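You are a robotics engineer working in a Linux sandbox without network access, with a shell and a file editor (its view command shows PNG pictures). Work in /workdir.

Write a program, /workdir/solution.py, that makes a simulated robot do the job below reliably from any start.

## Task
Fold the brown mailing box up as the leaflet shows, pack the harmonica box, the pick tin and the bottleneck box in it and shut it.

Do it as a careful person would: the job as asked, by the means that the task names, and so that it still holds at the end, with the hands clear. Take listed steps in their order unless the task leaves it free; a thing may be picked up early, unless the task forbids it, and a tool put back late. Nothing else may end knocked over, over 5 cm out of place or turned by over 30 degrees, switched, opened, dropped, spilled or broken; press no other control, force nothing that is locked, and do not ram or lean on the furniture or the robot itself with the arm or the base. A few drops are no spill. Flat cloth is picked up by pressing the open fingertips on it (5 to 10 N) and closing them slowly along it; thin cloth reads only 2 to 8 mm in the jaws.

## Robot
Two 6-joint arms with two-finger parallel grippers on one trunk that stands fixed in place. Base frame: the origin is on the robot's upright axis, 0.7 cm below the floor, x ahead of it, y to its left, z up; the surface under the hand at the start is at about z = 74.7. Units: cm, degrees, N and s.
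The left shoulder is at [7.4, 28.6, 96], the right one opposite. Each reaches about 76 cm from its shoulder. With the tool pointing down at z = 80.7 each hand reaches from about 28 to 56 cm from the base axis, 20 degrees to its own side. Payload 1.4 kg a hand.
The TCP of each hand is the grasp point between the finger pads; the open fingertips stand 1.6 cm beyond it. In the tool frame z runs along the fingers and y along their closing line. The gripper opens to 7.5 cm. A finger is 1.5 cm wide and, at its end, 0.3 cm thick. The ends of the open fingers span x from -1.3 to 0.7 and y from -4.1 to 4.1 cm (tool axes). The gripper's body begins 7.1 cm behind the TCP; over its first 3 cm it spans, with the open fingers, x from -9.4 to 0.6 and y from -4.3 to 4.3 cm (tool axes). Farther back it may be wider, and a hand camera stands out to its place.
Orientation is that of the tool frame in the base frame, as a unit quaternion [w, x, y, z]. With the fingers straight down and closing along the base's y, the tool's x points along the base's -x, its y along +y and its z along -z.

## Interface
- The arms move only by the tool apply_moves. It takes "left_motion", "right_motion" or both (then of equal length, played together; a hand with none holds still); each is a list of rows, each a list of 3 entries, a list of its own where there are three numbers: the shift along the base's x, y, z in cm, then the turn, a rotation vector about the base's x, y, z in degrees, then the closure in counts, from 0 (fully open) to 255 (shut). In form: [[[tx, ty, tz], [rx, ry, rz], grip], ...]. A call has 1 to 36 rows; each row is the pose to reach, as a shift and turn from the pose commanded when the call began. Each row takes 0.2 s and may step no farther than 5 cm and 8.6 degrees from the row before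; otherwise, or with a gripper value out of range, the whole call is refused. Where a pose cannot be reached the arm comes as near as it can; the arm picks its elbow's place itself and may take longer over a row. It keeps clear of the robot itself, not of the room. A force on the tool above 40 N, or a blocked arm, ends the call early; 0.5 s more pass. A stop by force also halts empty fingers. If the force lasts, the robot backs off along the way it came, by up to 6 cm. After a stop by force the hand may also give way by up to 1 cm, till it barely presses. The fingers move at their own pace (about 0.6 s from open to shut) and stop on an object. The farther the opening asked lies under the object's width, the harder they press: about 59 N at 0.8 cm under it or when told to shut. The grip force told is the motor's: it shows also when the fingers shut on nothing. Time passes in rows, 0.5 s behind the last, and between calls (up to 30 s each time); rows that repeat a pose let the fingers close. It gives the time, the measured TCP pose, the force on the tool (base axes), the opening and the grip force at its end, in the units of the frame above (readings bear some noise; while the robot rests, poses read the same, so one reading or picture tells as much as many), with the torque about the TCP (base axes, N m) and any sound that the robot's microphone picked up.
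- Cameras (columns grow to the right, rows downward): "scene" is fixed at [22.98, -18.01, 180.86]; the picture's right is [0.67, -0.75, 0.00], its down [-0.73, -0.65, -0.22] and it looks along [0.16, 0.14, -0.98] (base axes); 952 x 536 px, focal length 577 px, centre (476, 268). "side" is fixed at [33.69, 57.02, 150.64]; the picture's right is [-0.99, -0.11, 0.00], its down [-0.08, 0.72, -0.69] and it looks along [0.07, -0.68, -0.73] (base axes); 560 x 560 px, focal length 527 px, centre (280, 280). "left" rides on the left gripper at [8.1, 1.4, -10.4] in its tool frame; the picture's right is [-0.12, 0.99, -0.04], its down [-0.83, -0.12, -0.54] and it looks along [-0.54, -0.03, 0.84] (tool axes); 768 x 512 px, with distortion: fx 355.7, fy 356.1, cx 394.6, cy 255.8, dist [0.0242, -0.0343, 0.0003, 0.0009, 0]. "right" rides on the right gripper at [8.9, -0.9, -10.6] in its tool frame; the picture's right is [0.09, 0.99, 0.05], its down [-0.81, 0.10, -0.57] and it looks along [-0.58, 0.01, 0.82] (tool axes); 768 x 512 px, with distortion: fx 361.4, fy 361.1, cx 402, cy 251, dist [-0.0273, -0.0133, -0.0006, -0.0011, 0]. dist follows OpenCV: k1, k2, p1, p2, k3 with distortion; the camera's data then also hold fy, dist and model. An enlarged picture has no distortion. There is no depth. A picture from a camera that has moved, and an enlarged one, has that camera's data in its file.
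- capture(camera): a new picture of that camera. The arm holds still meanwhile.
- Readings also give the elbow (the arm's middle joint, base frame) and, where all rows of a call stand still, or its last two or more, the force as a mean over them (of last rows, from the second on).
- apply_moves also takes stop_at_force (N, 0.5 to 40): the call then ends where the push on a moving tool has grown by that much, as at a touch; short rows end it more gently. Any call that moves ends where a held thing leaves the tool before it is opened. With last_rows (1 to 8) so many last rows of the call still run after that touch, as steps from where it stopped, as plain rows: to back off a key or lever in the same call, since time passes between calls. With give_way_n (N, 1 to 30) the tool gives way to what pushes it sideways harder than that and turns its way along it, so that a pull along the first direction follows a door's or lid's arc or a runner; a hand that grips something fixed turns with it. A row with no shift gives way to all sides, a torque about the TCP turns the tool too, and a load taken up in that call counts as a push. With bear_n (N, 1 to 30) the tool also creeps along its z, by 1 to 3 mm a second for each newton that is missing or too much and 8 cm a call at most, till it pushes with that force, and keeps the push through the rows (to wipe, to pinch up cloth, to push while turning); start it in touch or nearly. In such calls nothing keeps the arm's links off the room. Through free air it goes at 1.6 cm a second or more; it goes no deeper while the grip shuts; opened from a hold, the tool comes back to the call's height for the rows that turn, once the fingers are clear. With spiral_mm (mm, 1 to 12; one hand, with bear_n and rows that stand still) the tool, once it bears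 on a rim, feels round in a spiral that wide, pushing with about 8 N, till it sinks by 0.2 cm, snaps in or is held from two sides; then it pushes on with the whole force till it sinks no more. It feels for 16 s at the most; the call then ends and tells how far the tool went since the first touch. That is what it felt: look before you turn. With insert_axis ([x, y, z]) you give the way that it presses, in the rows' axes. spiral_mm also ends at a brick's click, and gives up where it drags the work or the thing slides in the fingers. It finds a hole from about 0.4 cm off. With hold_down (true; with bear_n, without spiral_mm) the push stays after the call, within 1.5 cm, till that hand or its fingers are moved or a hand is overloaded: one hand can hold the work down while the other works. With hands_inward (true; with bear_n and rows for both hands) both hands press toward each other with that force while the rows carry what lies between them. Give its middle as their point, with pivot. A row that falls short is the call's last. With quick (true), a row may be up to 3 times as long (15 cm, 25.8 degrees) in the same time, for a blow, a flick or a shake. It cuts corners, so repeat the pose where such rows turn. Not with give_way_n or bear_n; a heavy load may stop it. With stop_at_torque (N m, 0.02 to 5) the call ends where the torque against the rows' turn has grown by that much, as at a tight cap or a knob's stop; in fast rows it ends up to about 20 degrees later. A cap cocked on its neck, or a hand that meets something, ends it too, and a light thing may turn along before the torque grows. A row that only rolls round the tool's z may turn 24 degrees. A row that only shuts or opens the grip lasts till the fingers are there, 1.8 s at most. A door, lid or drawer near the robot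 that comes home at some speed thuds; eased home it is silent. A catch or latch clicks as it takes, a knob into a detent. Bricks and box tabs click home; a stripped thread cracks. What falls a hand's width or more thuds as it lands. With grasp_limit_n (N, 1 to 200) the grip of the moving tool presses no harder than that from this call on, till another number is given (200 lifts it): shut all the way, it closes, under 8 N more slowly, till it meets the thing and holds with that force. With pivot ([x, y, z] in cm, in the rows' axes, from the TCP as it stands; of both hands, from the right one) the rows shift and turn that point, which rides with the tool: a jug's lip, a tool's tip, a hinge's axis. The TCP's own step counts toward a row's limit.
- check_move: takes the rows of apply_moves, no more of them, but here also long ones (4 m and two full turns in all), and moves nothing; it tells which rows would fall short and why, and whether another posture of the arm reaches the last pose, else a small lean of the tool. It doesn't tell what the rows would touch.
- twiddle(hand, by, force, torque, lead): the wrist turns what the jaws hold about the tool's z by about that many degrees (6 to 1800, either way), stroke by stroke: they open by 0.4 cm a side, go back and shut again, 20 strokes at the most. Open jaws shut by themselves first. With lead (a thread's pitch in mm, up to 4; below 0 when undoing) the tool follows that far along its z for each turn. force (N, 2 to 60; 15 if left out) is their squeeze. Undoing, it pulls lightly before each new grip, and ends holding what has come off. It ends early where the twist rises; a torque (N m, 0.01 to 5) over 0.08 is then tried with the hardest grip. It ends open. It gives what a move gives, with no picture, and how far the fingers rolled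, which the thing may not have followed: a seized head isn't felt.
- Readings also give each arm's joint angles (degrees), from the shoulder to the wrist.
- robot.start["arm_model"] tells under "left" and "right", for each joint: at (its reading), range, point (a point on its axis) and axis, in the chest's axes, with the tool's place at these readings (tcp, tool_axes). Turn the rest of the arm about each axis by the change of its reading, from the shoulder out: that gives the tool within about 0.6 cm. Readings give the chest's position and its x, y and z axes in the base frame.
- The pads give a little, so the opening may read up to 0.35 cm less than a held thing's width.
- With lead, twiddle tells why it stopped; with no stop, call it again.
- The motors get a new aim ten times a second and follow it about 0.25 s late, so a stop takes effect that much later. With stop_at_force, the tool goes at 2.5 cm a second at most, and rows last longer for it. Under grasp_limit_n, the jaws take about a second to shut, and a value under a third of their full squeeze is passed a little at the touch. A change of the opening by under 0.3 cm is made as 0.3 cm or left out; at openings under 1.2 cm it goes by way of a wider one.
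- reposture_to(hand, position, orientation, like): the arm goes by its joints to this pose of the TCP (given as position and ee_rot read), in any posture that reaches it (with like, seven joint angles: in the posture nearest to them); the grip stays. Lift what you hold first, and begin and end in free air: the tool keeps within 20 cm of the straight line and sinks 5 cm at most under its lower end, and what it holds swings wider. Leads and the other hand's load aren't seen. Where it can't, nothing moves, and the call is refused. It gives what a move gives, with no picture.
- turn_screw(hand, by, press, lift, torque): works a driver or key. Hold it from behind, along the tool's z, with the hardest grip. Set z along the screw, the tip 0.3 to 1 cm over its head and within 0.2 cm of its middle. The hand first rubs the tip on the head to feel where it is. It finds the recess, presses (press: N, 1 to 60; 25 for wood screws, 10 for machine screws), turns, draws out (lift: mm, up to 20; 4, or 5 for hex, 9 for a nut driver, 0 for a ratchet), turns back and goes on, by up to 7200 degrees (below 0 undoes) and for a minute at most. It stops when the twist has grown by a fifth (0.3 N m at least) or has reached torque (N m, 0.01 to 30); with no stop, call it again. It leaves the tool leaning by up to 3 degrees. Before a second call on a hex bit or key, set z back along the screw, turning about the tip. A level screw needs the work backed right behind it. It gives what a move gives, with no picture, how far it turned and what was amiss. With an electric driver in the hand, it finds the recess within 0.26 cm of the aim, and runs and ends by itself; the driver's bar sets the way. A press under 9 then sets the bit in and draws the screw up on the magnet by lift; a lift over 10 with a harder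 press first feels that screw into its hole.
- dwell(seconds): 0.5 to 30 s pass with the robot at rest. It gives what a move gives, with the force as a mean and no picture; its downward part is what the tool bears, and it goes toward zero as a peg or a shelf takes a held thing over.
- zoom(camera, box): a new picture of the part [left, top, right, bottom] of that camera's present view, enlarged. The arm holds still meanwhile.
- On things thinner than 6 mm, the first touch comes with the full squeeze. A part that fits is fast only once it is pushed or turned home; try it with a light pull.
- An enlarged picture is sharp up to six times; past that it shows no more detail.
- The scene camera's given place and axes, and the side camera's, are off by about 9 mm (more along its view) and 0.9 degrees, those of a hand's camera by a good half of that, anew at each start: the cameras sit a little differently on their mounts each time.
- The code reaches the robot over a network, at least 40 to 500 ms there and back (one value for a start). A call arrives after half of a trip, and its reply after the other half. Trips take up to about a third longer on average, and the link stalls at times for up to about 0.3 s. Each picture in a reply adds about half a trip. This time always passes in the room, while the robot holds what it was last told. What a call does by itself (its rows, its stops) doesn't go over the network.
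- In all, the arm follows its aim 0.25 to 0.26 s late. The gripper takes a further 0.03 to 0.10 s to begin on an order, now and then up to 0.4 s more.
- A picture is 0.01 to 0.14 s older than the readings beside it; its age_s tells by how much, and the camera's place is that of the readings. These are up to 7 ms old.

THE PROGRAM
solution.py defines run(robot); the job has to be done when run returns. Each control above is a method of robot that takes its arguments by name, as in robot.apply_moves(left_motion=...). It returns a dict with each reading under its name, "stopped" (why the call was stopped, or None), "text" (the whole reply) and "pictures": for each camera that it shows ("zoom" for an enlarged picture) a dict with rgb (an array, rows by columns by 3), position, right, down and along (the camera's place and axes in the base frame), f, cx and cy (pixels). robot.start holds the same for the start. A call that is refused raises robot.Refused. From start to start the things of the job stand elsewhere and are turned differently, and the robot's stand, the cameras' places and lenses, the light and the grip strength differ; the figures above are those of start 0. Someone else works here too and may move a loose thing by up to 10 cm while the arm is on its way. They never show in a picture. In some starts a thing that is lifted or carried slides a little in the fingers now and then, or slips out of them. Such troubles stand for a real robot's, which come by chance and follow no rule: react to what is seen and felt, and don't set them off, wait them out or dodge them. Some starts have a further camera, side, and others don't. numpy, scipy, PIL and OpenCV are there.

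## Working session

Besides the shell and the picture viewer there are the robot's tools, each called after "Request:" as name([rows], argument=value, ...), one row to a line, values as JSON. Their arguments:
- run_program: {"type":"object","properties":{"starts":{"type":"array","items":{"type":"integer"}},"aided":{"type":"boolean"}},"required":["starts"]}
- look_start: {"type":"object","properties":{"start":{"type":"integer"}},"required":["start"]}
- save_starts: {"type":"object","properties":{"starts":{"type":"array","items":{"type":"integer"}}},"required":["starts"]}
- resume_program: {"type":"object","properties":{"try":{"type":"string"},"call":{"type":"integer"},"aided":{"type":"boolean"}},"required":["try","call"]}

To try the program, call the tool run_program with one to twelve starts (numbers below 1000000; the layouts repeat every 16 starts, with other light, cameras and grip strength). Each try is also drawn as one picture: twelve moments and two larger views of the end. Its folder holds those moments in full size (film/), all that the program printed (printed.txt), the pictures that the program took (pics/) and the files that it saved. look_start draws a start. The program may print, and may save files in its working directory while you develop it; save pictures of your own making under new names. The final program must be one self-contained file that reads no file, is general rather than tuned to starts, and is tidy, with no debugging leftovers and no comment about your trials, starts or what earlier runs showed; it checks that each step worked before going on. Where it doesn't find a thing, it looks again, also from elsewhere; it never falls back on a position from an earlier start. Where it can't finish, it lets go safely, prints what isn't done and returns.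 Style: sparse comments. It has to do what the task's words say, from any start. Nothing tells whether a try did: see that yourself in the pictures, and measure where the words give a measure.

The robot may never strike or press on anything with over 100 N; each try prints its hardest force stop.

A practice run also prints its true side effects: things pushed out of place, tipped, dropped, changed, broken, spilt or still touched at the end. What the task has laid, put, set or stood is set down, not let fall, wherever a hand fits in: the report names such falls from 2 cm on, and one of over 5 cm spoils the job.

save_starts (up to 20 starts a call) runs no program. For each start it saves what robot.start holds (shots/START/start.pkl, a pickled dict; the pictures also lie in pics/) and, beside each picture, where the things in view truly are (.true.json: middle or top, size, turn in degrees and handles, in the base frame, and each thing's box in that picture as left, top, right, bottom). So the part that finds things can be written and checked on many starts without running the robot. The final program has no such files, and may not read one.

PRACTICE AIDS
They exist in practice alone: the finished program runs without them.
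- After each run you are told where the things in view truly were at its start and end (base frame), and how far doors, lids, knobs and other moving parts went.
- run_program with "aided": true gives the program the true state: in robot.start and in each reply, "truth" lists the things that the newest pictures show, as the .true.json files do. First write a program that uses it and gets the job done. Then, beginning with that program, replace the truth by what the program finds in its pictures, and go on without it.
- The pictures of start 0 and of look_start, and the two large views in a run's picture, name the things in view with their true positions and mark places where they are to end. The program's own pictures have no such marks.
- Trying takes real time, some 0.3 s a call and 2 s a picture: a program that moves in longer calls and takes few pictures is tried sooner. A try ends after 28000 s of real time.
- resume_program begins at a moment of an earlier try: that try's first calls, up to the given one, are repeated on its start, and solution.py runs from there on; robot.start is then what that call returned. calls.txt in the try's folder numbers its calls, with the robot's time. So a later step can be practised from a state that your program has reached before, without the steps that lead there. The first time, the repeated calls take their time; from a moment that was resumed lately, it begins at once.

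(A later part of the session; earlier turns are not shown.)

View /workdir/tmp/v.png

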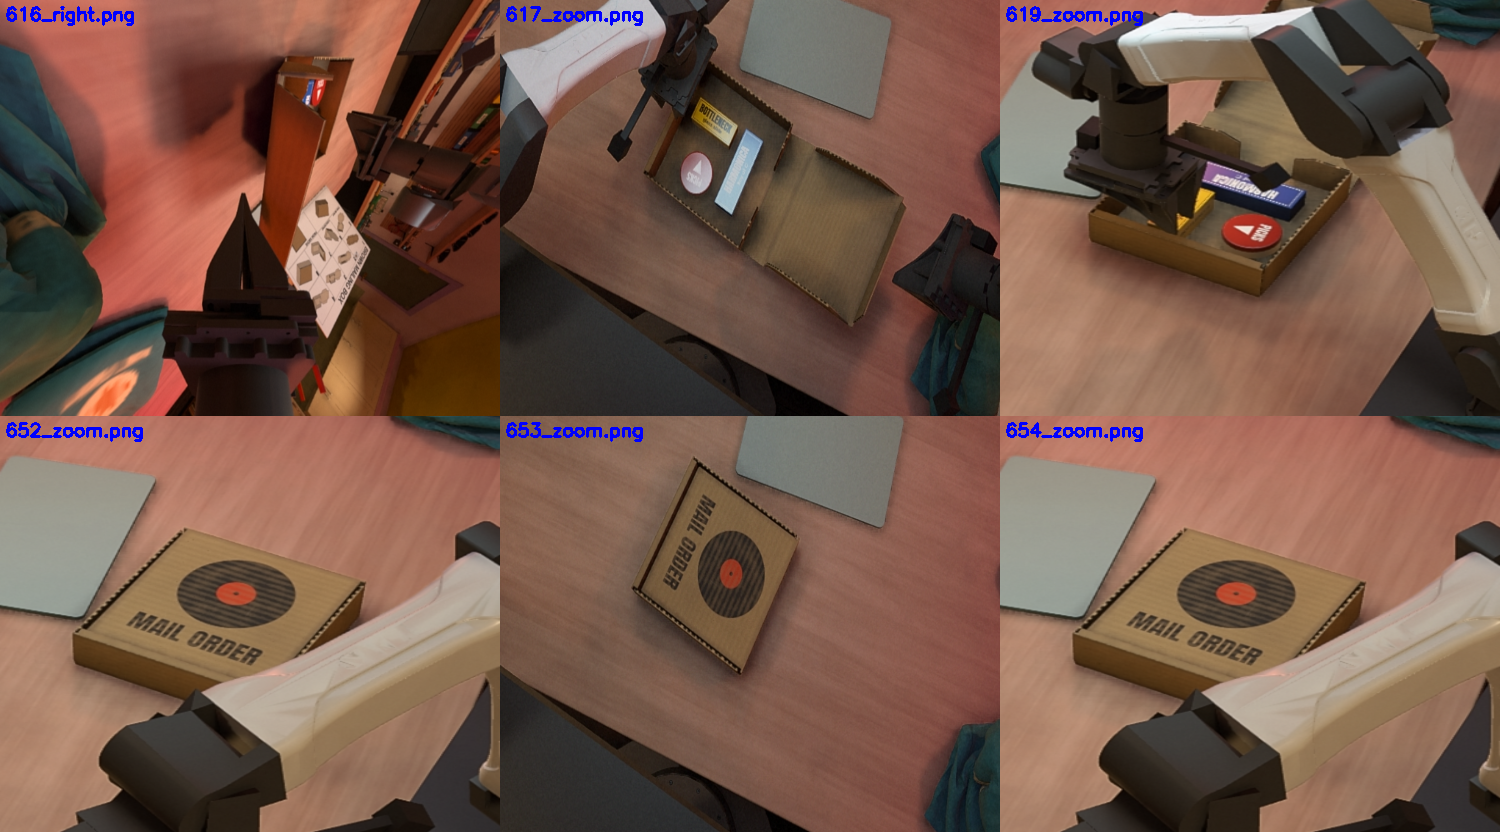

